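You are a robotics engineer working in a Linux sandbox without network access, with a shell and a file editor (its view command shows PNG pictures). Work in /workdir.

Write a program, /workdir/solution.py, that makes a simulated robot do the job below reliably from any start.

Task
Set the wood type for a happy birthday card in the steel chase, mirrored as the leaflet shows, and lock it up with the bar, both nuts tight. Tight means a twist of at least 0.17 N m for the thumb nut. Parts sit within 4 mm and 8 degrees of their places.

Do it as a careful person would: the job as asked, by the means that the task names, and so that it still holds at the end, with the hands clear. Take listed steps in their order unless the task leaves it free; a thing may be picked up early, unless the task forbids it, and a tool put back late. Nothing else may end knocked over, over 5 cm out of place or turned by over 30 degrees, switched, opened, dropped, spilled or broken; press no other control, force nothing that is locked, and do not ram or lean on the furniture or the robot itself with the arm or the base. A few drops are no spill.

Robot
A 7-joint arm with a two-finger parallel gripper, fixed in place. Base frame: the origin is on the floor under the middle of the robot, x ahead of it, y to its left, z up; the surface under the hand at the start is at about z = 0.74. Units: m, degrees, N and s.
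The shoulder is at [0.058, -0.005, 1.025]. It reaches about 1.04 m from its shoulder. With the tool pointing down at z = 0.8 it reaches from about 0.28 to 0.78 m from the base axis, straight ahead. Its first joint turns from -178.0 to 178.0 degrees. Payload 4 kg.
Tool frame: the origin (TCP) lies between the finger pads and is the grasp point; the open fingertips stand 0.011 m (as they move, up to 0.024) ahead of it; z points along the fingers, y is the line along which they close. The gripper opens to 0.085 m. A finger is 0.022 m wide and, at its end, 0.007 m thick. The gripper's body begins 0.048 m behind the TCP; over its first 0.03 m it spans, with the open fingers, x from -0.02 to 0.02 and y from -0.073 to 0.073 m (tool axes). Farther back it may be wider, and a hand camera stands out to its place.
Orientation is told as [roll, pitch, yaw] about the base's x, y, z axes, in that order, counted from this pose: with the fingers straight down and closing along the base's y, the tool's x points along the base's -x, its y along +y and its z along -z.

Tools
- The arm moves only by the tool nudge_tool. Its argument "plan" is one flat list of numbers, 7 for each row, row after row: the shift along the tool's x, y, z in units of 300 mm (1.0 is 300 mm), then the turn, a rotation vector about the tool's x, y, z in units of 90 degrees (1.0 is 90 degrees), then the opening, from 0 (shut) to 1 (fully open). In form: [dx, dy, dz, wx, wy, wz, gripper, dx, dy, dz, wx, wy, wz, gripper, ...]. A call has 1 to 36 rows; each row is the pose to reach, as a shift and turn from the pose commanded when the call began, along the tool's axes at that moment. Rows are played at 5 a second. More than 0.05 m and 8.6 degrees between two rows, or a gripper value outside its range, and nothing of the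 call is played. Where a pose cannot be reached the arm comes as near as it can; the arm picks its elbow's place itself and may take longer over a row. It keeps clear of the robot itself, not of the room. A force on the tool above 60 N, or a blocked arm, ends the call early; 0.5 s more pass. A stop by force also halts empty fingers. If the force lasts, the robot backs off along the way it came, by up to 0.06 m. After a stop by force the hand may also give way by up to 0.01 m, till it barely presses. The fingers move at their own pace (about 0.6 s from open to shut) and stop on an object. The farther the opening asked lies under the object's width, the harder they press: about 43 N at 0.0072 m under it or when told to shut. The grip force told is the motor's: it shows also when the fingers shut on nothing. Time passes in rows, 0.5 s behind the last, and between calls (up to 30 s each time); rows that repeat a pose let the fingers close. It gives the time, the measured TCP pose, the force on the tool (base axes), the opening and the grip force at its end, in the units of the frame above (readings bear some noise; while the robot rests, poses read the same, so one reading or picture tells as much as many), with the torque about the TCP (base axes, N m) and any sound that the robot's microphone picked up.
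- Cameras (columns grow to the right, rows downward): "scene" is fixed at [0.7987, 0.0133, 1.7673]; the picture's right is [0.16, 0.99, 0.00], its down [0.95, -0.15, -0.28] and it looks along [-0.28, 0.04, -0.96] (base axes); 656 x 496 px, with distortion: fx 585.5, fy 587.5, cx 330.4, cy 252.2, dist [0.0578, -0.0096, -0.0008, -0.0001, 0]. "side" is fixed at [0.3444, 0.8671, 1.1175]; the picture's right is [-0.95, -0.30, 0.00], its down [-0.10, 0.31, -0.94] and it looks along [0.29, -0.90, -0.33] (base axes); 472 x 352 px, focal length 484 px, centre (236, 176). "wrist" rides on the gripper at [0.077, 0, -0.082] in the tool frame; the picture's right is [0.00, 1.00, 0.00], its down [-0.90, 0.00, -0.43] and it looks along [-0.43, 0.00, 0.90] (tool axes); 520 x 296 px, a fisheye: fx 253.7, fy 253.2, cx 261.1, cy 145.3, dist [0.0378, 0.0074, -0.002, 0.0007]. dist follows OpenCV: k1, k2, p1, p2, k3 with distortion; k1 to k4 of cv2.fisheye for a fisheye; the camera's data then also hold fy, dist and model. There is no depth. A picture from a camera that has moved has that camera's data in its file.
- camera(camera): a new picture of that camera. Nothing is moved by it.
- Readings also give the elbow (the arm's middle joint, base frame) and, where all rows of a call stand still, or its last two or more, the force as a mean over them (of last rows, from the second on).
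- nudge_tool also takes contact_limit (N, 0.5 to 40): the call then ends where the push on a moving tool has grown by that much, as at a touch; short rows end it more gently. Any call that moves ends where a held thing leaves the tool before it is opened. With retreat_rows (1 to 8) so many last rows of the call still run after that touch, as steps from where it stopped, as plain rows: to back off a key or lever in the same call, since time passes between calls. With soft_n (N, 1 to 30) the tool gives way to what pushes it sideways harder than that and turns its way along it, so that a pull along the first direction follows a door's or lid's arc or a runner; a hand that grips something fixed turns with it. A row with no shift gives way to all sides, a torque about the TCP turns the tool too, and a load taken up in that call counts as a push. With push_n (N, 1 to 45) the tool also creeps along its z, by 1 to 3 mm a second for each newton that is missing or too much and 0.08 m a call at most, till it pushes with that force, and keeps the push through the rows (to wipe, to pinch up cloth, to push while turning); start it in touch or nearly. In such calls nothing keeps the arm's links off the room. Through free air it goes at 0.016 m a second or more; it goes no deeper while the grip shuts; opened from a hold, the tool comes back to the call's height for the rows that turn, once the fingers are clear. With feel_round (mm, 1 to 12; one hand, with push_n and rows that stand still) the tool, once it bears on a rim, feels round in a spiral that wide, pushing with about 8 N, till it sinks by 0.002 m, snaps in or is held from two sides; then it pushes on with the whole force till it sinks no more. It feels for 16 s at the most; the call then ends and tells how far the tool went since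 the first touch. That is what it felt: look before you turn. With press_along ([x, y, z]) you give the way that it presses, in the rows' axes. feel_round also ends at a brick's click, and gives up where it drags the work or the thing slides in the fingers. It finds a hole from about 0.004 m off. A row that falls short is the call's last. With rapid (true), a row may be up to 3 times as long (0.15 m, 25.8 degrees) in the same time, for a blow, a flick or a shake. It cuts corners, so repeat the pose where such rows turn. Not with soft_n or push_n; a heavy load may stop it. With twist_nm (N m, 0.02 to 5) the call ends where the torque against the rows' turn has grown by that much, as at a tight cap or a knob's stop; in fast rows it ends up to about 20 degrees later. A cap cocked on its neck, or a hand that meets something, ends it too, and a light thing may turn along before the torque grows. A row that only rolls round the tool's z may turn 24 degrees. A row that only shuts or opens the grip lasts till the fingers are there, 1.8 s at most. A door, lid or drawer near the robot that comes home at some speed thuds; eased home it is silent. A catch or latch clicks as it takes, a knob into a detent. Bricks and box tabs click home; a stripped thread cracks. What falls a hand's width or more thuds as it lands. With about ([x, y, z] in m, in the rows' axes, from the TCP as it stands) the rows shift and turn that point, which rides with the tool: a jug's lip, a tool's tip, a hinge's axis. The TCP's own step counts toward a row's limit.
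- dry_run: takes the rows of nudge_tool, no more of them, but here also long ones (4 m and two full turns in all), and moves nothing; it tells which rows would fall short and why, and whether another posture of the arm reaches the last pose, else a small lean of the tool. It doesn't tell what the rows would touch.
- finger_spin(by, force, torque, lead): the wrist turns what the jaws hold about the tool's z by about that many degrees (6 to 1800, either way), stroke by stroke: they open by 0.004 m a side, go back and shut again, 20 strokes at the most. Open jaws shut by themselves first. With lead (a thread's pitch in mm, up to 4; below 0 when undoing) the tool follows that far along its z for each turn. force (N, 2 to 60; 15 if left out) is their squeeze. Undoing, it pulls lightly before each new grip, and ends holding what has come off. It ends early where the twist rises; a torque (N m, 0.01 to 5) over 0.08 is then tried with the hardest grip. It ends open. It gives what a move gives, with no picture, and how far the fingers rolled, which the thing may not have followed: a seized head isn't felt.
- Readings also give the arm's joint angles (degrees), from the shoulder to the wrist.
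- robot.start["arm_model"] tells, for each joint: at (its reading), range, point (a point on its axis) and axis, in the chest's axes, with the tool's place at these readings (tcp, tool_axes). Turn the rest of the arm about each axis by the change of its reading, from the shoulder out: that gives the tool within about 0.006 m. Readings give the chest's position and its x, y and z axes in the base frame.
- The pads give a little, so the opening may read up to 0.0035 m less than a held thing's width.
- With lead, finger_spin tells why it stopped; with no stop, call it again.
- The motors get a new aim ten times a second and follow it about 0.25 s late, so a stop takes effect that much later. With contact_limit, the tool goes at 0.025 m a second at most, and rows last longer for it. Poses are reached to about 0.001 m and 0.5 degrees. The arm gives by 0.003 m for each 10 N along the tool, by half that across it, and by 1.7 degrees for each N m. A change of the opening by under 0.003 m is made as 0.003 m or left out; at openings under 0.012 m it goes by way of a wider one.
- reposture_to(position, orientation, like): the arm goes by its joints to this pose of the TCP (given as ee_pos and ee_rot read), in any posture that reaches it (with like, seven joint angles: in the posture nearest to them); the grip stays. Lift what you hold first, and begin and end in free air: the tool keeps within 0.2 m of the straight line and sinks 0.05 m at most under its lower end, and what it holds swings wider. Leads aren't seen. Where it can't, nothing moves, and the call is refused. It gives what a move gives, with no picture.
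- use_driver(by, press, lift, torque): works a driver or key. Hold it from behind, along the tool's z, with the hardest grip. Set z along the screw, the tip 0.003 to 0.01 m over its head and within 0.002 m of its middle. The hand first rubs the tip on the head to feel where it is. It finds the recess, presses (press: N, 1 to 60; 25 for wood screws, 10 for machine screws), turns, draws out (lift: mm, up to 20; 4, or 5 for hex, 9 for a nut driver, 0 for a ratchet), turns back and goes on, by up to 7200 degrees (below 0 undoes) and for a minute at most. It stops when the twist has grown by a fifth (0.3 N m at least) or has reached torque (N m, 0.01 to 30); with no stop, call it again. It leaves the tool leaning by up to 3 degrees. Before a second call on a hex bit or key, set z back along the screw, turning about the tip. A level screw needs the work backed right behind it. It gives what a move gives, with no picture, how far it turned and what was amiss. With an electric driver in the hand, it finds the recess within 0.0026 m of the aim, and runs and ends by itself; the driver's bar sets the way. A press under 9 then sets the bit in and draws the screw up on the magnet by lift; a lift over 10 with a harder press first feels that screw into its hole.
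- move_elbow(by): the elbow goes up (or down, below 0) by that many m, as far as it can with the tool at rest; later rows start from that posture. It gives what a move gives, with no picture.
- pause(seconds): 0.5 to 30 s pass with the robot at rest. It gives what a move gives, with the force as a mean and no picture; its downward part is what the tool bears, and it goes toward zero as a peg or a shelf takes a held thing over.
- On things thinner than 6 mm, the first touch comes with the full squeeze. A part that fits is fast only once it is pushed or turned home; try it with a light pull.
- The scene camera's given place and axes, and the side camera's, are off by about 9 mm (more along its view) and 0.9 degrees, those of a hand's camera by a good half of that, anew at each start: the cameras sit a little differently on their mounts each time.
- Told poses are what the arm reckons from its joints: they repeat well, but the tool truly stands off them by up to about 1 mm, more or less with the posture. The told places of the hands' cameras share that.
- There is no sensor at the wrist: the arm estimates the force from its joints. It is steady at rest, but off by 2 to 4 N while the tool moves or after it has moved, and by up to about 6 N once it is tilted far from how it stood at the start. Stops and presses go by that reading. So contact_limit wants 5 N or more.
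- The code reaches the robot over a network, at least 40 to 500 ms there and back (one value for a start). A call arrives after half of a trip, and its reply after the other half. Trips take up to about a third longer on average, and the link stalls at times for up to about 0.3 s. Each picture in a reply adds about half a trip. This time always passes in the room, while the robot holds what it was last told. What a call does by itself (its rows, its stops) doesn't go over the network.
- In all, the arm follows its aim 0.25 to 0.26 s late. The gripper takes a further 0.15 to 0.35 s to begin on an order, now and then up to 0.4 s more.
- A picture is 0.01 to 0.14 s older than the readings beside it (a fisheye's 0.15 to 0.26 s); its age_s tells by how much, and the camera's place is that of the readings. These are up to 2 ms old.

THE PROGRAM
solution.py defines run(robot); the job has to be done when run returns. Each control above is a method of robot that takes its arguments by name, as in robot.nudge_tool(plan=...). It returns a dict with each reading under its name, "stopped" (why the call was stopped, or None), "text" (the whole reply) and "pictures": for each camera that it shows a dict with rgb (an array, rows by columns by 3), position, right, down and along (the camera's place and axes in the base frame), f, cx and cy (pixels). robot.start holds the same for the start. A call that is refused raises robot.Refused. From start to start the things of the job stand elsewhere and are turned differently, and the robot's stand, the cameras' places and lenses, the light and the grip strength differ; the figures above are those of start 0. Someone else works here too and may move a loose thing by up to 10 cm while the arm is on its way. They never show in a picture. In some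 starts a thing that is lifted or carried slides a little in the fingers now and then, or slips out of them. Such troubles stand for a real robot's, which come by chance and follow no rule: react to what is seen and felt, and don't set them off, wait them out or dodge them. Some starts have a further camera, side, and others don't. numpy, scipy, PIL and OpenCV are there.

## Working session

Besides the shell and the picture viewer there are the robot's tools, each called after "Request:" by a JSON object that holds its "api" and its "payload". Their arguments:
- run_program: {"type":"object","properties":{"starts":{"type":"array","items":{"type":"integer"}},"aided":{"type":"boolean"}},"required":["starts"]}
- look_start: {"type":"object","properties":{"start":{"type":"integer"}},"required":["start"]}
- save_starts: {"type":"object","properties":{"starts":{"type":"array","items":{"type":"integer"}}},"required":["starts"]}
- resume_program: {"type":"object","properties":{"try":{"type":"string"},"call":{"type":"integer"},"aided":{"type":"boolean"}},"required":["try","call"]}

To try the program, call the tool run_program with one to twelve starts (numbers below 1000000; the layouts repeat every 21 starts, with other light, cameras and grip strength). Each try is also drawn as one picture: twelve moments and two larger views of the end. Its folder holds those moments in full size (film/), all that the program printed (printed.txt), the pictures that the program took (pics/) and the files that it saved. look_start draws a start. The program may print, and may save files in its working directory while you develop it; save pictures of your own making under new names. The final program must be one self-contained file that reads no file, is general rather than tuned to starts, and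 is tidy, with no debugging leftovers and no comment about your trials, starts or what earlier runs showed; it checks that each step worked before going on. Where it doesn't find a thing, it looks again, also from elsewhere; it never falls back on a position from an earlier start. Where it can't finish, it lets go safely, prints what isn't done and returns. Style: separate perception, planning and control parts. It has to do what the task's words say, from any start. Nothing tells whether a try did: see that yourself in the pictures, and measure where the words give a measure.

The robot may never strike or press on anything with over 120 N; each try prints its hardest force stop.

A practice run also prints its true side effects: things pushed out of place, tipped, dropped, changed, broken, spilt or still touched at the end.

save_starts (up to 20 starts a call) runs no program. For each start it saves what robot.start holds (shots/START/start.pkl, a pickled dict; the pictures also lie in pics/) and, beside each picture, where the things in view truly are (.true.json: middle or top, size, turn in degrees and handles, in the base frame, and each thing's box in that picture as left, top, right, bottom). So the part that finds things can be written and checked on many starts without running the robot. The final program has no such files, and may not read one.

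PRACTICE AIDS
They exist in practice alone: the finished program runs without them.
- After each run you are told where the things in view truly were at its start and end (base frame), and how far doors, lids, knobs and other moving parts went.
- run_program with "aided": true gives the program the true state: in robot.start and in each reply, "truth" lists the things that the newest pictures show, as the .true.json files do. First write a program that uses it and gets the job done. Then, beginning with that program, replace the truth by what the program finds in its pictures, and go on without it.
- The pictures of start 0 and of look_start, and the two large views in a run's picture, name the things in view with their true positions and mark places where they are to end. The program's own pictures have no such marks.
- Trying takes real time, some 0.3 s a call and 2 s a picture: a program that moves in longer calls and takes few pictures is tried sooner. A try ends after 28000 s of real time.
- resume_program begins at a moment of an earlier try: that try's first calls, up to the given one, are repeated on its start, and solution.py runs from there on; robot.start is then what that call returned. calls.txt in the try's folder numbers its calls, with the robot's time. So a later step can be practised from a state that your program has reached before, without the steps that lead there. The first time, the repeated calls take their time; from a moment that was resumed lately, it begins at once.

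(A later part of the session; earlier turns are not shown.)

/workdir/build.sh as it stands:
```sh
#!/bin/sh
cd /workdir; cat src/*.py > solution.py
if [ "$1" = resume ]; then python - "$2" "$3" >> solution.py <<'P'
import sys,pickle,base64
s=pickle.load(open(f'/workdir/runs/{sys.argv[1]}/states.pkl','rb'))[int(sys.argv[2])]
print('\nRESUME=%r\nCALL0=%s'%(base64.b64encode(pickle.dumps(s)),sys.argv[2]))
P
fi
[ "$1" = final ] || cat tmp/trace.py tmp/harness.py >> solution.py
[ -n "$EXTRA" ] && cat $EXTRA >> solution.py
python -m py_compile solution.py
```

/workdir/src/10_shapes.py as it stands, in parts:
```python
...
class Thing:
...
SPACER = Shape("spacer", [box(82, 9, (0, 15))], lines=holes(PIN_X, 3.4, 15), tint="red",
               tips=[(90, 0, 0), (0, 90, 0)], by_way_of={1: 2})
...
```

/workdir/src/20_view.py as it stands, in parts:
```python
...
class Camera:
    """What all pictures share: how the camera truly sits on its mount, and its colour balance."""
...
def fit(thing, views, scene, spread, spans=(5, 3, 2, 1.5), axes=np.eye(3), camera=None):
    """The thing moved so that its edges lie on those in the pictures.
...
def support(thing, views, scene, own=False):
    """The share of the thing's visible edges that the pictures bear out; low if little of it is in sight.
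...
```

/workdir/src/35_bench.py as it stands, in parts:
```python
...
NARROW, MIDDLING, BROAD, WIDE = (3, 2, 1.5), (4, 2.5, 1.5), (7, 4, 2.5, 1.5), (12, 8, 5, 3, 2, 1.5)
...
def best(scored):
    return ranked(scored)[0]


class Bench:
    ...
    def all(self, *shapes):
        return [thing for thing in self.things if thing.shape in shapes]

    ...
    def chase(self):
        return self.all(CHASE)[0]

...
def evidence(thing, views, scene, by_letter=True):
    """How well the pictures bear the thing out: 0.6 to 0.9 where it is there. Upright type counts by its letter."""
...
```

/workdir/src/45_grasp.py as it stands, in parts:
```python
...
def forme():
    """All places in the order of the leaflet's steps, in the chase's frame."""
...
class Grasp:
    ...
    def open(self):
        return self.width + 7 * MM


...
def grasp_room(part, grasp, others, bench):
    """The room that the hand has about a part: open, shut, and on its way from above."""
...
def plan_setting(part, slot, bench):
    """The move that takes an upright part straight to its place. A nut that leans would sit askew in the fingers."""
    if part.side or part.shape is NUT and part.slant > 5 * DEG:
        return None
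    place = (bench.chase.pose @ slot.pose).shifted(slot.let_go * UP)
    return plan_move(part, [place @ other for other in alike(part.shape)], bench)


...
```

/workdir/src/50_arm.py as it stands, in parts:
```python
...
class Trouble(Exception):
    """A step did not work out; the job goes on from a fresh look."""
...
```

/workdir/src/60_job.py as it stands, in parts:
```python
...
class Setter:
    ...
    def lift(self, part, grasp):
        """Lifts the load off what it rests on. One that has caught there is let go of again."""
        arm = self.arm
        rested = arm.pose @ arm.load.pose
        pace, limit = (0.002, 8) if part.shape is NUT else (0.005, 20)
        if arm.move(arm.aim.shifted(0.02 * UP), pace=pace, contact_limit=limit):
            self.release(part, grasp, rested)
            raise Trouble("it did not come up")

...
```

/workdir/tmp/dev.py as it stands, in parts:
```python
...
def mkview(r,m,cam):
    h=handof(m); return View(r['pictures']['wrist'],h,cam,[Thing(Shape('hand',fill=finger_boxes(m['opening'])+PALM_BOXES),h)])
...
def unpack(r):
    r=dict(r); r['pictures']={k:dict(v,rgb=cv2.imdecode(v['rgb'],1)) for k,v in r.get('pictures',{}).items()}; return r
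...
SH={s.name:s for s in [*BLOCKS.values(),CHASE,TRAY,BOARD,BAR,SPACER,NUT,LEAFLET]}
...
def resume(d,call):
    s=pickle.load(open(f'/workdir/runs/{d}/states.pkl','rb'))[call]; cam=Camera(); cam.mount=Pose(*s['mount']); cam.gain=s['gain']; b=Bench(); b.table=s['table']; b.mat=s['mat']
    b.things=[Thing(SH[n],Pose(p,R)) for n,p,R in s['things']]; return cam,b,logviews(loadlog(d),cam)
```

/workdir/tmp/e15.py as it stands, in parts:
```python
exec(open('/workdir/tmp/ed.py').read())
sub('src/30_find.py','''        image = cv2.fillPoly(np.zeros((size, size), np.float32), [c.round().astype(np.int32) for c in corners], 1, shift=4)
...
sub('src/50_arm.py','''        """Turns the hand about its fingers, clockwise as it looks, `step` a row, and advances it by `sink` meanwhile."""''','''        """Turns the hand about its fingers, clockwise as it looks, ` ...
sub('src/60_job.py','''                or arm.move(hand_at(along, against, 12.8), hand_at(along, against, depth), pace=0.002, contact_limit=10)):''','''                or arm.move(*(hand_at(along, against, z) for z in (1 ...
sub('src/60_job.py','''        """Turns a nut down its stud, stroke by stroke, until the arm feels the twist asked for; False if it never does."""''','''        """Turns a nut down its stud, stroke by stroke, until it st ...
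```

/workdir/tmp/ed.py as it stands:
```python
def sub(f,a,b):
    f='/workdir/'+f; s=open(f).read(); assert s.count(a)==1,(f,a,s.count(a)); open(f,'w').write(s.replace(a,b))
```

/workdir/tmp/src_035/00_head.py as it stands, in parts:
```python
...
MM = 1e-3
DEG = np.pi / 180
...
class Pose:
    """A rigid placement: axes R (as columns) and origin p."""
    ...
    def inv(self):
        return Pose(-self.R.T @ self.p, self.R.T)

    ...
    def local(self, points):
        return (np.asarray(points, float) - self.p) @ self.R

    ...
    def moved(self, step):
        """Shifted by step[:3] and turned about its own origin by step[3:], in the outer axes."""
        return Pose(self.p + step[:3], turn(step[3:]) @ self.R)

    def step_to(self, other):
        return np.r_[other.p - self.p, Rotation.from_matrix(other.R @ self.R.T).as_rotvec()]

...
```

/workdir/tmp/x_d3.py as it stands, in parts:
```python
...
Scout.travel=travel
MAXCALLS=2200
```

```bash
cd /workdir && cat > tmp/t23.py <<'E'
exec(open('/workdir/tmp/dev.py').read())
D=pickle.load(open('tmp/inhand2.pkl','rb'))
def fih(load, view, spread, px=0.025, pz=0.025):
    fits = []
    for slid, swung, spans in [(0, 0, NARROW), (0, 0, BROAD), (3, 0, MIDDLING), (6, 0, MIDDLING),
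                               (0, 10, BROAD), (0, -10, BROAD)]:
        guess = Thing(load.shape, view.hand @ load.pose.moved(np.array([0, 0, slid * MM, 0, swung * DEG, 0])))
        seen = fit(guess, [view], [], spread, spans, view.hand.R)
        thing = Thing(load.shape, view.hand.inv() @ seen.pose)
        d=(thing.middle - load.middle)/MM; swing = abs(load.pose.step_to(thing.pose)[4]) / DEG
        shown = max(evidence(seen, [view], []), support(seen, [view], []) - 0.2)
        fits.append((shown - np.linalg.norm(d*[px,0.025,pz]) - 0.008 * swing, thing))
    return best(fits)
opts=[((0.7,0.7,0.7,0.5,1,1),0.025),((0.15,0.7,0.7,0.5,1,1),0.025),((0.08,0.7,0.7,0.5,1,1),0.06),((0.04,0.7,0.7,0.5,1,1),0.06)]
E=[]
for k,e in enumerate(D):
    if e['tr'] is None or e['tr'][2]>3 or k%2!=int(sys.argv[1]): continue
    cam=Camera(); cam.mount=Pose(*e['mount']); cam.gain=e['gain']; v=mkview(unpack(e['pic']),e['m'],cam)
    load=Thing(SH[e['shape']],Pose(*e['load']))
    row=[]
    for sp,px in opts:
        s,t=fih(load,v,sp,px); row.append([*((t.middle-load.middle)/MM-[0,0,e['tr'][0][2]*1e3]),s])
    E.append((k,e['tr'][0]*1e3,row))
pickle.dump(E,open(f'tmp/t23_{sys.argv[1]}.pkl','wb'))
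E
(timeout 560 python tmp/t23.py 0 & timeout 560 python tmp/t23.py 1; wait); cat > tmp/t24.py <<'E'
import pickle,numpy as np
np.set_printoptions(precision=2,suppress=True,linewidth=200)
E=sum((pickle.load(open(f'tmp/t23_{k}.pkl','rb')) for k in (0,1)),[])
A=np.array([e[2] for e in E])
for j in range(A.shape[1]): print(j,'x',np.percentile(A[:,j,0],[0,1,5,50,95,99,100]),'z',np.percentile(A[:,j,2],[0,1,5,50,95,99,100]),A[:,j,2].std(),'s',np.percentile(A[:,j,3],[0,1,5,50]))
for e,a in zip(E,A):
    if abs(a[:,2]).max()>1.1: print(e[0],e[1],a[:,0],a[:,2],a[:,3])
E
python tmp/t24.py
```

```text
0 x [-1.54 -1.3  -0.84 -0.38  0.09  0.48  1.37] z [-3.17 -1.83 -1.04 -0.06  0.68  1.73  2.29] 0.6100065193762158 s [0.46 0.48 0.54 0.67]
1 x [-0.53 -0.4  -0.27 -0.1   0.11  0.23  0.37] z [-2.78 -1.92 -1.35 -0.35  0.47  1.11  3.02] 0.6116322329388104 s [0.46 0.47 0.54 0.67]
2 x [-0.37 -0.27 -0.21 -0.07  0.13  0.21  0.31] z [-2.77 -1.94 -1.43 -0.38  0.44  0.89  3.06] 0.6043746916999145 s [0.45 0.47 0.54 0.66]
3 x [-0.34 -0.26 -0.2  -0.05  0.14  0.22  0.32] z [-2.77 -1.94 -1.45 -0.39  0.44  0.89  3.04] 0.6055454357726909 s [0.45 0.47 0.54 0.66]
6 [-0.55  0.5   0.4 ] [-0.79 -0.22 -0.15 -0.14] [-0.39 -1.07 -1.14 -1.16] [0.68 0.67 0.66 0.66]
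22 [-1.07  0.24  2.88] [0.03 0.09 0.1  0.1 ] [-1.5  -1.58 -1.6  -1.6 ] [0.68 0.68 0.68 0.68]
32 [-0.46  0.56  0.81] [-0.63 -0.18 -0.12 -0.11] [-0.84 -1.4  -1.47 -1.49] [0.61 0.63 0.62 0.62]
36 [0.13 0.72 0.  ] [-1.09 -0.27 -0.2  -0.17] [-0.15 -1.11 -1.18 -1.2 ] [0.54 0.54 0.53 0.53]
42 [0.97 0.26 1.2 ] [-0.42 -0.09 -0.04 -0.02] [-1.05 -1.41 -1.46 -1.48] [0.59 0.62 0.62 0.62]
94 [-0.12 -0.12  0.69] [ 1.19  0.01 -0.03 -0.03] [2.15 3.02 3.06 3.04] [0.64 0.55 0.55 0.55]
98 [ 0.25 -0.25  3.3 ] [-0.06  0.15  0.15  0.16] [-1.43 -1.79 -1.76 -1.77] [0.66 0.65 0.65 0.65]
140 [-0.95 -0.37  1.1 ] [-0.57 -0.03  0.03  0.05] [-0.67 -1.34 -1.43 -1.45] [0.61 0.6  0.6  0.59]
146 [0.23 0.19 0.96] [-0.75 -0.23 -0.18 -0.16] [-0.7  -1.36 -1.42 -1.44] [0.65 0.66 0.66 0.66]
224 [0.65 0.54 0.3 ] [ 0.01 -0.35 -0.29 -0.28] [-0.22  1.39  1.35  1.34] [0.7  0.64 0.63 0.63]
260 [-1.89 -0.86  0.91] [-0.84 -0.12  0.03  0.06] [-0.48 -1.14 -1.31 -1.33] [0.66 0.64 0.63 0.63]
276 [-0.54 -0.55  0.7 ] [-0.67 -0.14 -0.07 -0.05] [-0.54 -1.06 -1.12 -1.14] [0.75 0.74 0.73 0.73]
308 [-0.53  0.65  1.21] [ 0.13  0.01 -0.   -0.01] [-1.25 -1.11 -1.1  -1.08] [0.65 0.65 0.65 0.65]
334 [-0.26 -0.93  3.71] [-0.13  0.14  0.16  0.16] [-1.42 -1.67 -1.69 -1.68] [0.66 0.66 0.66 0.66]
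342 [-0.44  0.44  2.9 ] [0.06 0.29 0.31 0.32] [-1.58 -1.87 -1.89 -1.9 ] [0.67 0.67 0.66 0.66]
346 [-0.4  -0.14  1.  ] [-0.86  0.11  0.1   0.12] [-0.71 -1.78 -1.76 -1.78] [0.58 0.58 0.58 0.58]
356 [-1.33 -1.45  0.7 ] [-0.77 -0.22 -0.15 -0.13] [-0.7  -1.35 -1.42 -1.44] [0.66 0.66 0.65 0.65]
1 [-0.51 -0.39  3.  ] [0.01 0.08 0.1  0.11] [-1.92 -2.02 -2.01 -2.01] [0.58 0.58 0.58 0.58]
5 [-0.11 -0.31  0.4 ] [-1.54 -0.53 -0.15 -0.13] [ 1.57  0.74 -0.75 -0.77] [0.46 0.46 0.45 0.45]
11 [-1.09  0.73  1.41] [-0.4  -0.07 -0.04 -0.02] [-1.42 -1.81 -1.81 -1.86] [0.65 0.64 0.64 0.64]
25 [-0.14 -0.22  0.6 ] [-0.55 -0.14 -0.1  -0.08] [-0.52 -1.03 -1.08 -1.12] [0.69 0.72 0.72 0.72]
41 [-0.68 -0.37  1.1 ] [-0.52 -0.24 -0.2  -0.19] [-0.81 -1.09 -1.12 -1.14] [0.68 0.68 0.67 0.68]
73 [ 0.13  0.98 -0.39] [-1.31 -0.22 -0.14 -0.13] [2.01 0.11 0.03 0.01] [0.73 0.71 0.71 0.72]
79 [-0.12 -0.77  0.79] [-0.6  -0.19 -0.13 -0.1 ] [-0.65 -1.14 -1.22 -1.24] [0.71 0.71 0.71 0.71]
93 [-0.62 -0.8   2.84] [-0.16 -0.24  0.08  0.09] [-1.34 -0.61 -1.7  -1.71] [0.64 0.64 0.64 0.64]
117 [ 0.39 -1.    1.79] [ 0.18  0.02  0.   -0.  ] [-1.17 -1.   -0.98 -0.98] [0.68 0.68 0.68 0.68]
147 [-0.17 -0.31  1.01] [-0.61 -0.18 -0.11 -0.1 ] [-0.86 -1.34 -1.43 -1.45] [0.62 0.61 0.6  0.6 ]
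215 [ 0.14 -0.47  0.34] [-0.5   0.08  0.13  0.15] [-0.5  -1.22 -1.27 -1.29] [0.76 0.74 0.73 0.73]
219 [-0.79 -0.05  0.7 ] [-1.44 -0.49 -0.37 -0.34] [-0.16 -1.11 -1.26 -1.28] [0.64 0.63 0.61 0.61]
223 [ 0.35 -0.36 -0.4 ] [-1.3  -0.46 -0.06 -0.05] [ 2.29  1.64 -0.07 -0.09] [0.63 0.61 0.61 0.6 ]
291 [-0.49  0.14  2.1 ] [ 0.25  0.01 -0.01 -0.02] [-1.35 -1.09 -1.07 -1.07] [0.64 0.64 0.64 0.64]
297 [-0.24  1.07  0.5 ] [-0.59 -0.    0.06  0.08] [-0.59 -1.21 -1.27 -1.31] [0.6  0.58 0.58 0.58]
309 [-0.3  0.7  4.5] [1.37 0.37 0.28 0.25] [-3.17 -2.15 -2.08 -2.06] [0.56 0.54 0.54 0.53]
313 [-1.73 -0.42  2.3 ] [0.11 0.04 0.03 0.02] [-1.78 -1.69 -1.68 -1.68] [0.67 0.67 0.66 0.67]
339 [-1.3  -0.28  1.  ] [-0.39 -0.05 -0.01  0.01] [-0.91 -1.16 -1.19 -1.2 ] [0.67 0.67 0.67 0.67]
345 [-0.14  0.32  3.  ] [0.39 0.16 0.15 0.15] [-2.86 -2.78 -2.77 -2.77] [0.62 0.6  0.6  0.6 ]
```

```bash
cd /workdir && python - <<'E'
exec(open('/workdir/tmp/ed.py').read())
sub('src/60_job.py','raise Trouble("it did not come up")','raise Trouble("it did not come up with the hand")')
E
sed -i 's/^MAXCALLS=2200/MAXCALLS=1900/' tmp/x_d3.py && EXTRA=tmp/x_d3.py ./build.sh
```

```text
(no output)
```

Request:
{"api": "run_program", "payload": {"starts": [95,106,108,110,112,116], "aided": true}}

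```text
start 95: the program ran to its end; ended at 2111 s after 1145 calls; force stops 0; side effects: none; picture: runs/037_start95/film.png
truly, at the start (base frame, m): type chase middle [0.524, 0.145, 0.751], turned 10.0 degrees; daisy block middle [0.65, 0.427, 0.757], turned -87.0 degrees; letter h block middle [0.59, 0.323, 0.757], turned -89.0 degrees; letter a block middle [0.65, 0.375, 0.757], turned -92.0 degrees; letter p block middle [0.59, 0.427, 0.757], turned -93.0 degrees; letter p block middle [0.716, -0.235, 0.757], turned -109.0 degrees; letter y block middle [0.538, 0.278, 0.752], turned -156.0 degrees; daisy block middle [0.65, -0.123, 0.757], turned -90.0 degrees; letter b block middle [0.575, -0.224, 0.757], turned -107.0 degrees; letter i block middle [0.642, 0.254, 0.746], turned -146.0 degrees; letter r block middle [0.573, -0.15, 0.757], turned -16.0 degrees; letter t block middle [0.71, 0.375, 0.757], turned -93.0 degrees; letter h block middle [0.623, -0.17, 0.757], turned -136.0 degrees; letter d block middle [0.729, 0.326, 0.757], turned 160.0 degrees; letter a block middle [0.628, -0.062, 0.752], turned -86.0 degrees; letter y block middle [0.728, -0.111, 0.757], turned -155.0 degrees
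truly, at the end (base frame, m): type chase middle [0.524, 0.145, 0.751], turned 10.0 degrees; daisy block middle [0.45, 0.166, 0.758], turned -170.0 degrees; letter h block middle [0.52, 0.125, 0.758], turned 10.0 degrees; letter a block middle [0.538, 0.182, 0.758], turned 10.0 degrees; letter p block middle [0.517, 0.178, 0.758], turned 10.0 degrees; letter p block middle [0.496, 0.174, 0.758], turned 10.0 degrees; letter y block middle [0.456, 0.114, 0.758], turned 10.0 degrees; daisy block middle [0.584, 0.19, 0.758], turned 11.0 degrees; letter b block middle [0.597, 0.14, 0.758], turned 10.0 degrees; letter i block middle [0.579, 0.136, 0.758], turned 10.0 degrees; letter r block middle [0.562, 0.133, 0.758], turned 10.0 degrees; letter t block middle [0.541, 0.129, 0.758], turned 10.0 degrees; letter h block middle [0.559, 0.186, 0.758], turned 10.0 degrees; letter d block middle [0.499, 0.121, 0.758], turned 10.0 degrees; letter a block middle [0.478, 0.117, 0.758], turned 10.0 degrees; letter y block middle [0.475, 0.17, 0.758], turned 10.0 degrees
#114 P in the top row trouble: test drop
#161 staged P
#197 H in the top row trouble: test drop
#256 A in the bottom row trouble: test drop
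#347 staged I
#409 the left nut trouble: test drop
#432 the left nut trouble: test drop
#472 the left nut trouble: the hand met something
#704 the right nut trouble: test drop
#726 the right nut trouble: test drop
#757 the left nut trouble: it did not come up with the hand
#785 the left nut trouble: the grip missed
#834 staged nut
#853 staged nut
#914 the left nut trouble: it does not go in
#1040 the left nut trouble: it does not go in
#1083 staged nut
#1142 the left nut trouble: it does not go in
Stopped (it does not go in). Not done: the left nut, the right nut.

start 106: the program ran to its end; ended at 1969 s after 1163 calls; force stops 0; side effects: none; picture: runs/037_start106/film.png
truly, at the start (base frame, m): type chase middle [0.526, 0.078, 0.751], turned -93.0 degrees; daisy block middle [0.6, 0.427, 0.757], turned -87.0 degrees; letter h block middle [0.54, 0.323, 0.757], turned -89.0 degrees; letter a block middle [0.6, 0.375, 0.757], turned -92.0 degrees; letter p block middle [0.54, 0.427, 0.757], turned -93.0 degrees; letter p block middle [0.6, -0.227, 0.757], turned -93.0 degrees; letter y block middle [0.6, 0.323, 0.757], turned -90.0 degrees; daisy block middle [0.6, -0.123, 0.757], turned -90.0 degrees; letter b block middle [0.654, -0.233, 0.757], turned -59.0 degrees; letter i block middle [0.647, 0.323, 0.757], turned -164.0 degrees; letter r block middle [0.54, -0.123, 0.757], turned -89.0 degrees; letter t block middle [0.66, 0.375, 0.757], turned -93.0 degrees; letter h block middle [0.6, -0.175, 0.757], turned -88.0 degrees; letter d block middle [0.54, 0.375, 0.757], turned -91.0 degrees; letter a block middle [0.535, -0.236, 0.757], turned 27.0 degrees; letter y block middle [0.66, -0.123, 0.757], turned -91.0 degrees
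truly, at the end (base frame, m): type chase middle [0.526, 0.078, 0.751], turned -93.0 degrees; daisy block middle [0.563, 0.145, 0.758], turned 87.0 degrees; letter h block middle [0.558, 0.034, 0.758], turned -93.0 degrees; letter a block middle [0.558, 0.056, 0.758], turned -93.0 degrees; letter p block middle [0.561, 0.098, 0.758], turned -93.0 degrees; letter p block middle [0.56, 0.077, 0.758], turned -93.0 degrees; letter y block middle [0.562, 0.12, 0.758], turned -93.0 degrees; daisy block middle [0.556, 0.009, 0.758], turned -93.0 degrees; letter b block middle [0.504, 0.008, 0.758], turned -93.0 degrees; letter i block middle [0.505, 0.026, 0.758], turned 87.0 degrees; letter r block middle [0.506, 0.043, 0.758], turned -93.0 degrees; letter t block middle [0.506, 0.065, 0.758], turned -93.0 degrees; letter h block middle [0.507, 0.086, 0.758], turned -93.0 degrees; letter d block middle [0.509, 0.108, 0.758], turned -93.0 degrees; letter a block middle [0.509, 0.129, 0.758], turned -93.0 degrees; letter y block middle [0.511, 0.151, 0.758], turned -93.0 degrees
#63 the spacer trouble: test drop
#90 the spacer trouble: test drop
#160 P in the top row trouble: test drop
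#205 staged P
#217 staged P
#268 * in the top row trouble: test drop
#309 Y in the bottom row trouble: test drop
#340 staged Y
#381 D in the bottom row trouble: test drop
#467 H in the bottom row trouble: test drop
#479 H in the bottom row trouble: it is not where it was
#596 the left nut trouble: test drop
#618 the left nut trouble: test drop
#873 the right nut trouble: test drop
#896 the right nut trouble: test drop
#944 the right nut trouble: it does not go in
The type is set and locked up, and both nuts are tight.

start 108: the program ran to its end; ended at 5600 s after 1900 calls; force stops 0; side effects: none; picture: runs/037_start108/film.png
truly, at the start (base frame, m): type chase middle [0.592, -0.04, 0.751], turned -92.0 degrees; daisy block middle [0.65, 0.277, 0.757], turned -87.0 degrees; letter h block middle [0.59, 0.173, 0.757], turned -89.0 degrees; letter a block middle [0.65, 0.225, 0.757], turned -92.0 degrees; letter p block middle [0.59, 0.277, 0.757], turned -93.0 degrees; letter p block middle [0.647, -0.391, 0.757], turned 17.0 degrees; letter y block middle [0.641, 0.181, 0.757], turned -138.0 degrees; daisy block middle [0.65, -0.273, 0.757], turned -90.0 degrees; letter b block middle [0.59, -0.377, 0.757], turned -92.0 degrees; letter i block middle [0.71, 0.173, 0.757], turned -91.0 degrees; letter r block middle [0.57, -0.258, 0.757], turned 168.0 degrees; letter t block middle [0.71, 0.225, 0.757], turned -93.0 degrees; letter h block middle [0.65, -0.325, 0.757], turned -88.0 degrees; letter d block middle [0.59, 0.225, 0.757], turned -91.0 degrees; letter a block middle [0.578, -0.333, 0.757], turned 170.0 degrees; letter y block middle [0.71, -0.273, 0.757], turned -91.0 degrees
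truly, at the end (base frame, m): type chase middle [0.517, -0.102, 0.764], turned -67.0 degrees; daisy block middle [0.523, -0.025, 0.763], turned -67.0 degrees; letter h block middle [0.465, 0.119, 0.752], turned 106.0 degrees; letter a block middle [0.447, -0.076, 0.752], turned 79.0 degrees; letter p block middle [0.549, -0.088, 0.763], turned -67.0 degrees; letter p block middle [0.541, -0.068, 0.763], turned -67.0 degrees; letter y block middle [0.532, -0.048, 0.763], turned -67.0 degrees; daisy block middle [0.45, -0.18, 0.752], turned -115.0 degrees; letter b block middle [0.53, -0.173, 0.775], turned -67.0 degrees; letter i block middle [0.471, 0.225, 0.752], turned 116.0 degrees; letter r block middle [0.479, 0.21, 0.752], turned 116.0 degrees; letter t block middle [0.508, -0.122, 0.775], turned -67.0 degrees; letter h block middle [0.5, -0.102, 0.775], turned -67.0 degrees; letter d block middle [0.622, 0.211, 0.757], turned 43.0 degrees; letter a block middle [0.483, -0.063, 0.775], turned -67.0 degrees; letter y block middle [0.474, -0.043, 0.775], turned -67.0 degrees
#105 P in the top row trouble: test drop
#254 T in the bottom row trouble: test drop
#284 R in the bottom row trouble: test drop
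#315 I in the bottom row trouble: test drop
#377 the bar trouble: test drop
#603 the right nut trouble: test drop
#622 staged nut
#634 staged R
#646 staged *
#658 staged H
#670 staged A
#678 A in the top row trouble: test drop
#690 A in the top row trouble: it is not where it was
#697 recovery trouble: the chase has moved
#1036 P in the top row trouble: it did not stay as it was put down
#1043 P in the top row trouble: the hand has no room
#1060 P in the top row trouble: the hand has no room
#1419 P in the top row trouble: test drop
#1542 * in the top row trouble: the hand met something
#1549 recovery trouble: the chase has moved
#1857 A in the top row trouble: the hand has no room
#1884 A in the top row trouble: the hand has no room
CALL CAP

start 110: the program ran to its end; ended at 1668 s after 985 calls; force stops 0; side effects: none; picture: runs/037_start110/film.png
truly, at the start (base frame, m): type chase middle [0.585, 0.16, 0.751], turned -103.0 degrees; daisy block middle [0.65, 0.477, 0.757], turned -87.0 degrees; letter h block middle [0.59, 0.373, 0.757], turned -89.0 degrees; letter a block middle [0.65, 0.425, 0.757], turned -92.0 degrees; letter p block middle [0.59, 0.477, 0.757], turned -93.0 degrees; letter p block middle [0.641, -0.206, 0.757], turned -91.0 degrees; letter y block middle [0.642, 0.36, 0.757], turned -122.0 degrees; daisy block middle [0.638, -0.102, 0.757], turned -88.0 degrees; letter b block middle [0.715, -0.212, 0.757], turned -112.0 degrees; letter i block middle [0.721, 0.359, 0.757], turned 99.0 degrees; letter r block middle [0.594, -0.225, 0.757], turned 176.0 degrees; letter t block middle [0.71, 0.425, 0.757], turned -93.0 degrees; letter h block middle [0.651, -0.152, 0.757], turned -174.0 degrees; letter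 d block middle [0.574, 0.425, 0.757], turned -142.0 degrees; letter a block middle [0.589, -0.145, 0.757], turned 108.0 degrees; letter y block middle [0.698, -0.101, 0.757], turned -89.0 degrees
truly, at the end (base frame, m): type chase middle [0.586, 0.16, 0.751], turned -103.0 degrees; daisy block middle [0.634, 0.219, 0.758], turned -103.0 degrees; letter h block middle [0.569, 0.171, 0.758], turned 77.0 degrees; letter a block middle [0.613, 0.132, 0.758], turned -103.0 degrees; letter p block middle [0.624, 0.174, 0.758], turned -103.0 degrees; letter p block middle [0.619, 0.153, 0.758], turned -103.0 degrees; letter y block middle [0.628, 0.195, 0.758], turned -103.0 degrees; daisy block middle [0.604, 0.086, 0.758], turned 77.0 degrees; letter b block middle [0.551, 0.095, 0.758], turned -103.0 degrees; letter i block middle [0.555, 0.112, 0.758], turned 77.0 degrees; letter r block middle [0.559, 0.129, 0.758], turned -103.0 degrees; letter t block middle [0.564, 0.15, 0.758], turned -103.0 degrees; letter h block middle [0.609, 0.111, 0.758], turned 77.0 degrees; letter d block middle [0.573, 0.192, 0.758], turned -103.0 degrees; letter a block middle [0.578, 0.213, 0.758], turned -103.0 degrees; letter y block middle [0.583, 0.234, 0.758], turned -103.0 degrees
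#62 the spacer trouble: test drop
#89 the spacer trouble: test drop
#199 H in the top row trouble: test drop
#267 A in the bottom row trouble: test drop
#297 D in the bottom row trouble: test drop
#344 T in the bottom row trouble: test drop
#374 staged T
#397 R in the bottom row trouble: test drop
#634 the right nut trouble: test drop
#656 the right nut trouble: test drop
#692 staged nut
#732 the right nut trouble: it does not go in
The type is set and locked up, and both nuts are tight.

start 112: the program ran to its end; ended at 783 s after 357 calls; force stops 0; side effects: none; picture: runs/037_start112/film.png
truly, at the start (base frame, m): type chase middle [0.587, 0.092, 0.751], turned -87.0 degrees; daisy block middle [0.65, 0.427, 0.757], turned -87.0 degrees; letter h block middle [0.59, 0.323, 0.757], turned -89.0 degrees; letter a block middle [0.65, 0.375, 0.757], turned -92.0 degrees; letter p block middle [0.59, 0.427, 0.757], turned -93.0 degrees; letter p block middle [0.642, -0.238, 0.757], turned -103.0 degrees; letter y block middle [0.65, 0.323, 0.757], turned -90.0 degrees; daisy block middle [0.661, -0.135, 0.757], turned -100.0 degrees; letter b block middle [0.583, -0.227, 0.757], turned -102.0 degrees; letter i block middle [0.7, 0.316, 0.757], turned -31.0 degrees; letter r block middle [0.601, -0.125, 0.757], turned -99.0 degrees; letter t block middle [0.71, 0.375, 0.757], turned -93.0 degrees; letter h block middle [0.651, -0.186, 0.757], turned -98.0 degrees; letter d block middle [0.59, 0.375, 0.757], turned -91.0 degrees; letter a block middle [0.592, -0.176, 0.757], turned -97.0 degrees; letter y block middle [0.72, -0.146, 0.757], turned -101.0 degrees
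truly, at the end (base frame, m): type chase middle [0.587, 0.092, 0.751], turned -87.0 degrees; daisy block middle [0.65, 0.427, 0.757], turned -87.0 degrees; letter h block middle [0.59, 0.323, 0.757], turned -89.0 degrees; letter a block middle [0.65, 0.375, 0.757], turned -92.0 degrees; letter p block middle [0.59, 0.427, 0.757], turned -93.0 degrees; letter p block middle [0.642, -0.238, 0.757], turned -103.0 degrees; letter y block middle [0.65, 0.323, 0.757], turned -90.0 degrees; daisy block middle [0.661, -0.135, 0.757], turned -100.0 degrees; letter b block middle [0.583, -0.227, 0.757], turned -102.0 degrees; letter i block middle [0.7, 0.316, 0.757], turned -31.0 degrees; letter r block middle [0.601, -0.125, 0.757], turned -99.0 degrees; letter t block middle [0.71, 0.375, 0.757], turned -93.0 degrees; letter h block middle [0.651, -0.186, 0.757], turned -98.0 degrees; letter d block middle [0.59, 0.375, 0.757], turned -91.0 degrees; letter a block middle [0.592, -0.176, 0.757], turned -97.0 degrees; letter y block middle [0.72, -0.146, 0.757], turned -101.0 degrees
#63 the spacer trouble: test drop
#89 the spacer trouble: the grip missed
#115 the spacer trouble: the grip missed
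#198 the spacer trouble: the grip missed
#223 the spacer trouble: the grip missed
#247 the spacer trouble: the grip missed
#330 the spacer trouble: the grip missed
#354 the spacer trouble: the grip missed
Stopped (the grip missed). Not done: the spacer, * in the top row, Y in the top row, P in the top row, P in the top row, A in the top row, H in the top row, * in the top row, Y in the bottom row, A in the bottom row, D in the bottom row, H in the bottom row, T in the bottom row, R in the bottom row, I in the bottom row, B in the bottom row, the bar, the left nut, the right nut.

start 116: the program ran to its end; ended at 1640 s after 976 calls; force stops 0; side effects: none; picture: runs/037_start116/film.png
truly, at the start (base frame, m): type chase middle [0.524, 0.145, 0.751], turned 10.0 degrees; daisy block middle [0.65, 0.427, 0.757], turned -87.0 degrees; letter h block middle [0.59, 0.323, 0.757], turned -89.0 degrees; letter a block middle [0.65, 0.375, 0.757], turned -92.0 degrees; letter p block middle [0.59, 0.427, 0.757], turned -93.0 degrees; letter p block middle [0.716, -0.235, 0.757], turned -109.0 degrees; letter y block middle [0.538, 0.278, 0.752], turned -156.0 degrees; daisy block middle [0.65, -0.123, 0.757], turned -90.0 degrees; letter b block middle [0.575, -0.224, 0.757], turned -107.0 degrees; letter i block middle [0.642, 0.253, 0.746], turned -146.0 degrees; letter r block middle [0.573, -0.15, 0.757], turned -16.0 degrees; letter t block middle [0.71, 0.375, 0.757], turned -93.0 degrees; letter h block middle [0.623, -0.17, 0.757], turned -136.0 degrees; letter d block middle [0.729, 0.326, 0.757], turned 160.0 degrees; letter a block middle [0.628, -0.062, 0.752], turned -86.0 degrees; letter y block middle [0.728, -0.111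, 0.757], turned -155.0 degrees
truly, at the end (base frame, m): type chase middle [0.524, 0.145, 0.751], turned 10.0 degrees; daisy block middle [0.45, 0.166, 0.758], turned -170.0 degrees; letter h block middle [0.559, 0.185, 0.758], turned 10.0 degrees; letter a block middle [0.538, 0.181, 0.758], turned 10.0 degrees; letter p block middle [0.496, 0.174, 0.758], turned 10.0 degrees; letter p block middle [0.517, 0.178, 0.758], turned 10.0 degrees; letter y block middle [0.456, 0.113, 0.758], turned 10.0 degrees; daisy block middle [0.584, 0.19, 0.758], turned 10.0 degrees; letter b block middle [0.596, 0.139, 0.758], turned 9.0 degrees; letter i block middle [0.579, 0.135, 0.758], turned 10.0 degrees; letter r block middle [0.562, 0.132, 0.758], turned 10.0 degrees; letter t block middle [0.541, 0.128, 0.758], turned 10.0 degrees; letter h block middle [0.52, 0.125, 0.758], turned 10.0 degrees; letter d block middle [0.498, 0.121, 0.758], turned 10.0 degrees; letter a block middle [0.477, 0.117, 0.758], turned 10.0 degrees; letter y block middle [0.474, 0.17, 0.758], turned 10.0 degrees
#73 the spacer trouble: test drop
#270 T in the bottom row trouble: test drop
#315 I in the bottom row trouble: test drop
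#345 staged I
#357 staged I
#419 the left nut trouble: test drop
#441 the left nut trouble: test drop
#466 staged nut
#665 the right nut trouble: test drop
#687 the right nut trouble: test drop
#706 the right nut trouble: the grip missed
#789 staged nut
The type is set and locked up, and both nuts are tight.
```

```bash
cd /workdir; grep -v "elbow" runs/037_start112/trace.txt | cut -c1-200 | head -50; echo ------; awk '/== #37[0-9]/{p=1} /== #70[0-9]|== #7[1-9][0-9]/{p=0} p' runs/037_start108/trace.txt | grep -v "elbow\|gauge" | cut -c1-200 | head -110
```

```text
   adopt [('spacer', 0, '0', '704.0 106.7 761.0')] ['1.87', '1.40', '1.06', '0.98', '0.85', '0.85'] doubt ['spacer']
known chase leaflet tray tray board bar spacer nut nut T D E I Y * A H P A L P H B Y R * | missing [] table 739.7
== #55 t89 the spacer
   confirm spacer True 0.80 moved -0.6 -0.1 -0.0 0.0 -0.0 -0.0 
   #60 picked at 703.4 106.6 761.0 side 0 slant 0 w 18.0 open 18.0 grasp 0.0 0.0 29.6 tilt 0 j 11.7 59.6 6.2 53.8 -5.8 66.9 -98.3
   DROP -0.1 -0.5 42.7 0.1 -0.2 0.0
  !! TROUBLE #63 test drop
  recover #63 
   chase True 0.93 0.1 -0.3 0.1 0.0 0.0 0.1
   adopt [] ['1.40', '1.40', '1.14', '0.97', '0.94', '0.94'] doubt ['spacer', 'spacer', 'spacer', 'spacer']
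   adopt [('spacer', 0, '0', '664.4 102.3 747.2')] ['0.84'] doubt []
   examined spacer 664.1 102.2 747.2 5 -> [('spacer', 0)]
   missing []
== #82 t166 the spacer
   confirm spacer True 0.95 moved -0.2 0.4 0.0 0.0 0.0 0.2 
  !! TROUBLE #89 the grip missed
  recover #89 
   adopt [('spacer', 0, '0', '664.2 102.3 747.2')] ['0.85'] doubt []
   examined spacer 663.8 102.6 747.2 5 -> [('spacer', 0)]
   adopt [] ['0.57', '0.53', '0.52', '0.50', '0.50', '0.49'] doubt ['I']
   missing []
== #108 t232 the spacer
   confirm spacer True 0.93 moved -0.3 -1.0 0.0 -0.0 0.0 0.2 
  !! TROUBLE #115 the grip missed
  recover #115 afresh
   adopt [('spacer', 0, '0', '664.3 102.3 747.2')] ['0.79'] doubt []
   examined spacer 664.1 101.6 747.2 5 -> [('spacer', 0)]
   #128 move STOP out of reach at 781.2 138.3 1061.9 F -0.9 0.7 -0.9
   adopt [('chase', 0, '0', '587.5 92.5 750.7')] ['2.13', '0.83', '0.65', '0.61'] doubt []
   adopt [('tray', 0, '0', '650.3 375.5 745.3'), ('tray', 0, '0', '651.8 -186.2 745.3')] ['1.76', '1.73', '0.73', '0.70'] doubt []
   adopt [('board', 0, '0', '731.2 106.4 746.8')] ['1.36', '0.73'] doubt []
   confirm tray True 0.88 moved 0.4 -0.2 -0.0 0.0 0.1 0.0 
   confirm board True 0.51 moved 0.2 -0.3 -0.1 -0.0 -0.0 -0.0 
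   confirm tray True 0.86 moved 0.2 0.2 -0.1 -0.0 0.0 -0.1 
   adopt [('bar', 0, '0', '762.1 105.0 763.8')] ['1.84', '0.98', '0.98', '0.87', '0.79'] doubt []
   adopt [] ['1.40', '1.31', '1.23', '0.90', '0.87', '0.85'] doubt ['spacer', 'spacer']
   adopt [('spacer', 0, '0', '664.3 102.5 747.2')] ['0.85'] doubt []
   examined spacer 664.4 102.4 747.0 5 -> [('spacer', 0)]
   adopt [('nut', 0, '0', '710.2 221.8 750.7'), ('nut', 0, '0', '701.7 -8.3 750.7')] ['1.80', '1.63'] doubt []
   adopt [('E', 0, '0', '710.5 427.7 756.4'), ('T', 0, '0', '710.5 375.5 756.3'), ('D', 0, '0', '590.5 375.7 756.3')] ['0.88', '0.87', '0.87', '0.84', '0.84', '0.84'] doubt []
known chase leaflet tray tray board bar spacer nut nut E T D * A Y I H P A H L P Y B R * | missing [] table 739.8
   missing []
== #192 t406 the spacer
   confirm spacer True 0.95 moved -0.6 0.0 0.0 0.0 0.0 -0.1 
  !! TROUBLE #198 the grip missed
  recover #198 
   adopt [('spacer', 0, '0', '664.2 102.3 747.3')] ['0.85'] doubt []
   examined spacer 663.8 102.5 747.2 5 -> [('spacer', 0)]
   adopt [] ['0.56', '0.53', '0.53', '0.52', '0.50', '0.49'] doubt ['I']
   missing []
------
```

View /workdir/runs/037_start112/film.png

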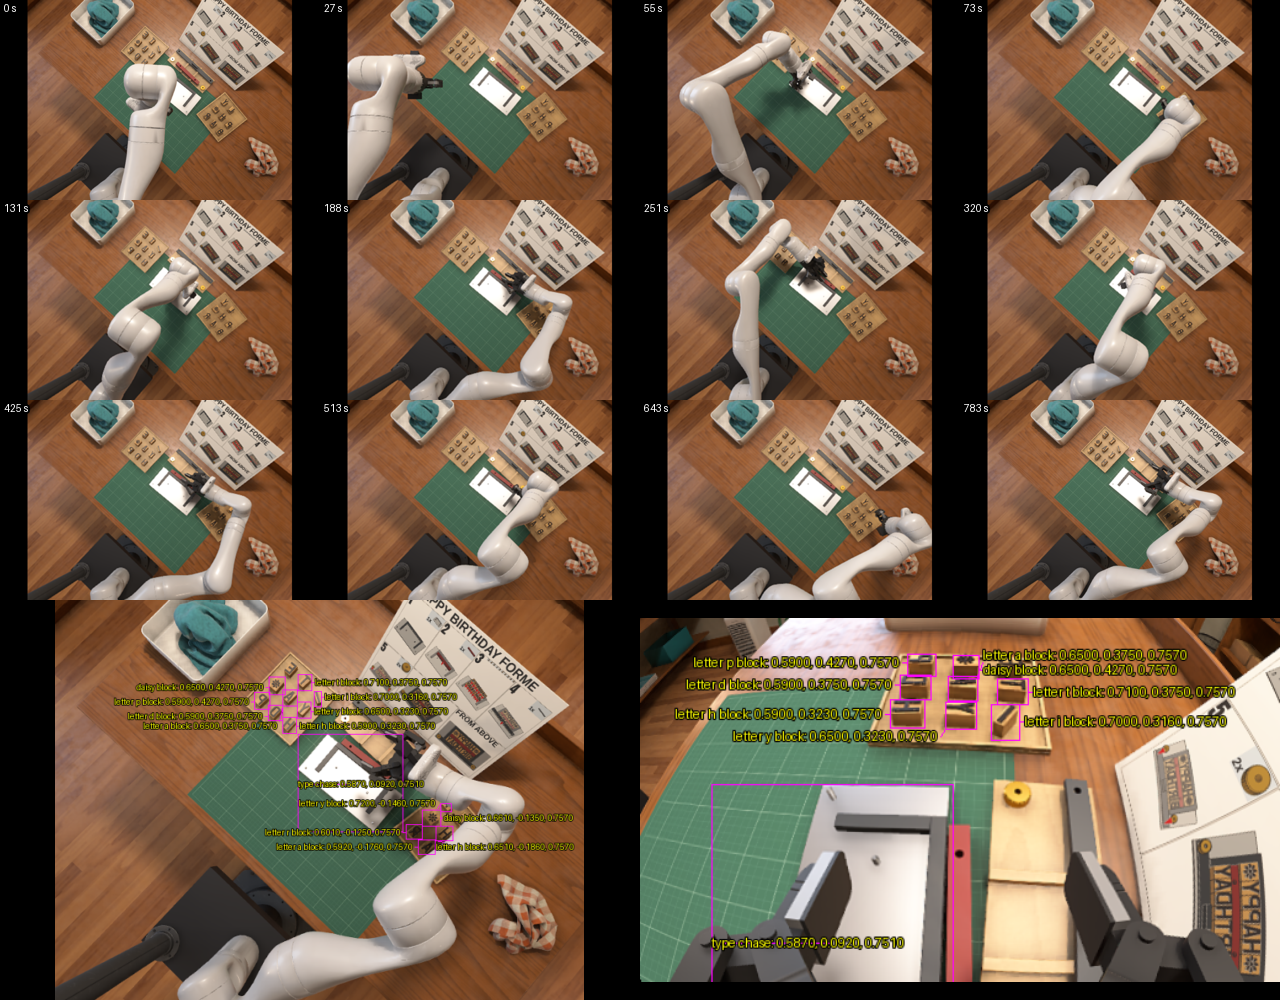

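```bash
cd /workdir && cat tmp/t1.py; python tmp/t1.py 037_start112 83 90 | cut -c1-220; cat > tmp/t25.py <<'E'
exec(open('/workdir/tmp/dev.py').read())
cam,b,V=resume('037_start112',82)
sp=b.all(SPACER)[0]; print(b.chase.pose.local(sp.pose.p)*1e3, (b.chase.pose.inv()@sp.pose).yaw/DEG)
g,goal=plan_setting(sp,forme()[0],b); print(g.hand.p*1e3,g.hand.R,g.width, grasp_room(sp,g,[t for t in b.things if t is not sp],b))
E
python tmp/t25.py; grep -n "== #" runs/037_start108/trace.txt | sed -n 18,40p
```

```text
exec(open('/workdir/tmp/dev.py').read())
d,a,b=sys.argv[1],int(sys.argv[2]),int(sys.argv[3])
log=loadlog(d)
for i in range(a,b):
    n,k,r=log[i]
    if 'ee_pos' in r: print(i,n,len(k.get('plan',[]))//7,{x:y for x,y in k.items() if x!='plan'},np.round(np.array(r['ee_pos'])*1e3,1),r['ee_rot'],'op',r['opening'],'F',r['wrist_force'],r['gripper_force'],r['stopped'],[l for l in r['text'].split('\n') if 'sound' in l or 'heard' in l])
    else: print(i,n)
83 nudge_tool 30 {} [669.1  88.2 809.6] [-9.4, 57.8, -97.5] op 0.0244 F [-0.7, -0.2, -0.1] 0.1 None []
84 nudge_tool 3 {} [665.2  87.  809.9] [-0.5, 60.2, -86.9] op 0.0244 F [-0.4, -0.4, -1.3] 0.1 None []
85 move_elbow 0 {'by': 0.04440418319072263} [665.4  86.8 809.6] [-0.6, 60.2, -86.9] op 0.0244 F [-0.7, 0.4, -2.0] 0.1 None []
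86 camera
87 nudge_tool 8 {'contact_limit': 8} [665.   86.8 779. ] [-0.7, 60.2, -87.0] op 0.0244 F [-0.6, -0.1, 0.1] 0.1 None []
88 nudge_tool 3 {} [665.   86.8 779.2] [-0.6, 60.2, -87.0] op 0.0 F [-0.7, -0.1, 0.2] 20.8 None []
89 nudge_tool 3 {} [665.   86.8 779.2] [-0.6, 60.2, -87.0] op 0.0248 F [-0.7, -0.2, 0.3] 0.1 None []
[-6.75 77.04 -0.15] 0.911380671052011
[15.63  0.   39.62] [[-0.5   0.   -0.87]
 [ 0.    1.    0.  ]
 [ 0.87  0.   -0.5 ]] 0.018000000000000002 0.0011736458785247548
171:== #306 t681 I in the bottom row
182:== #333 t744 I in the bottom row
192:== #348 t778 B in the bottom row
203:== #369 t819 the bar
216:== #401 t906 the bar
226:== #419 t944 the left nut
236:== #432 t978 the left nut
260:== #595 t1260 the right nut
269:== #611 t1291 I in the bottom row
275:== #622 t1321 I in the bottom row
282:== #634 t1381 R in the bottom row
287:== #646 t1443 * in the top row
292:== #658 t1504 H in the top row
298:== #670 t1566 A in the top row
306:== #686 t1626 A in the top row
380:== #1025 t2664 P in the top row
389:== #1043 t2729 P in the top row
395:== #1060 t2779 P in the top row
462:== #1409 t3916 P in the top row
505:== #1539 t4339 * in the top row
586:== #1857 t5443 A in the top row
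599:== #1884 t5550 A in the top row
```

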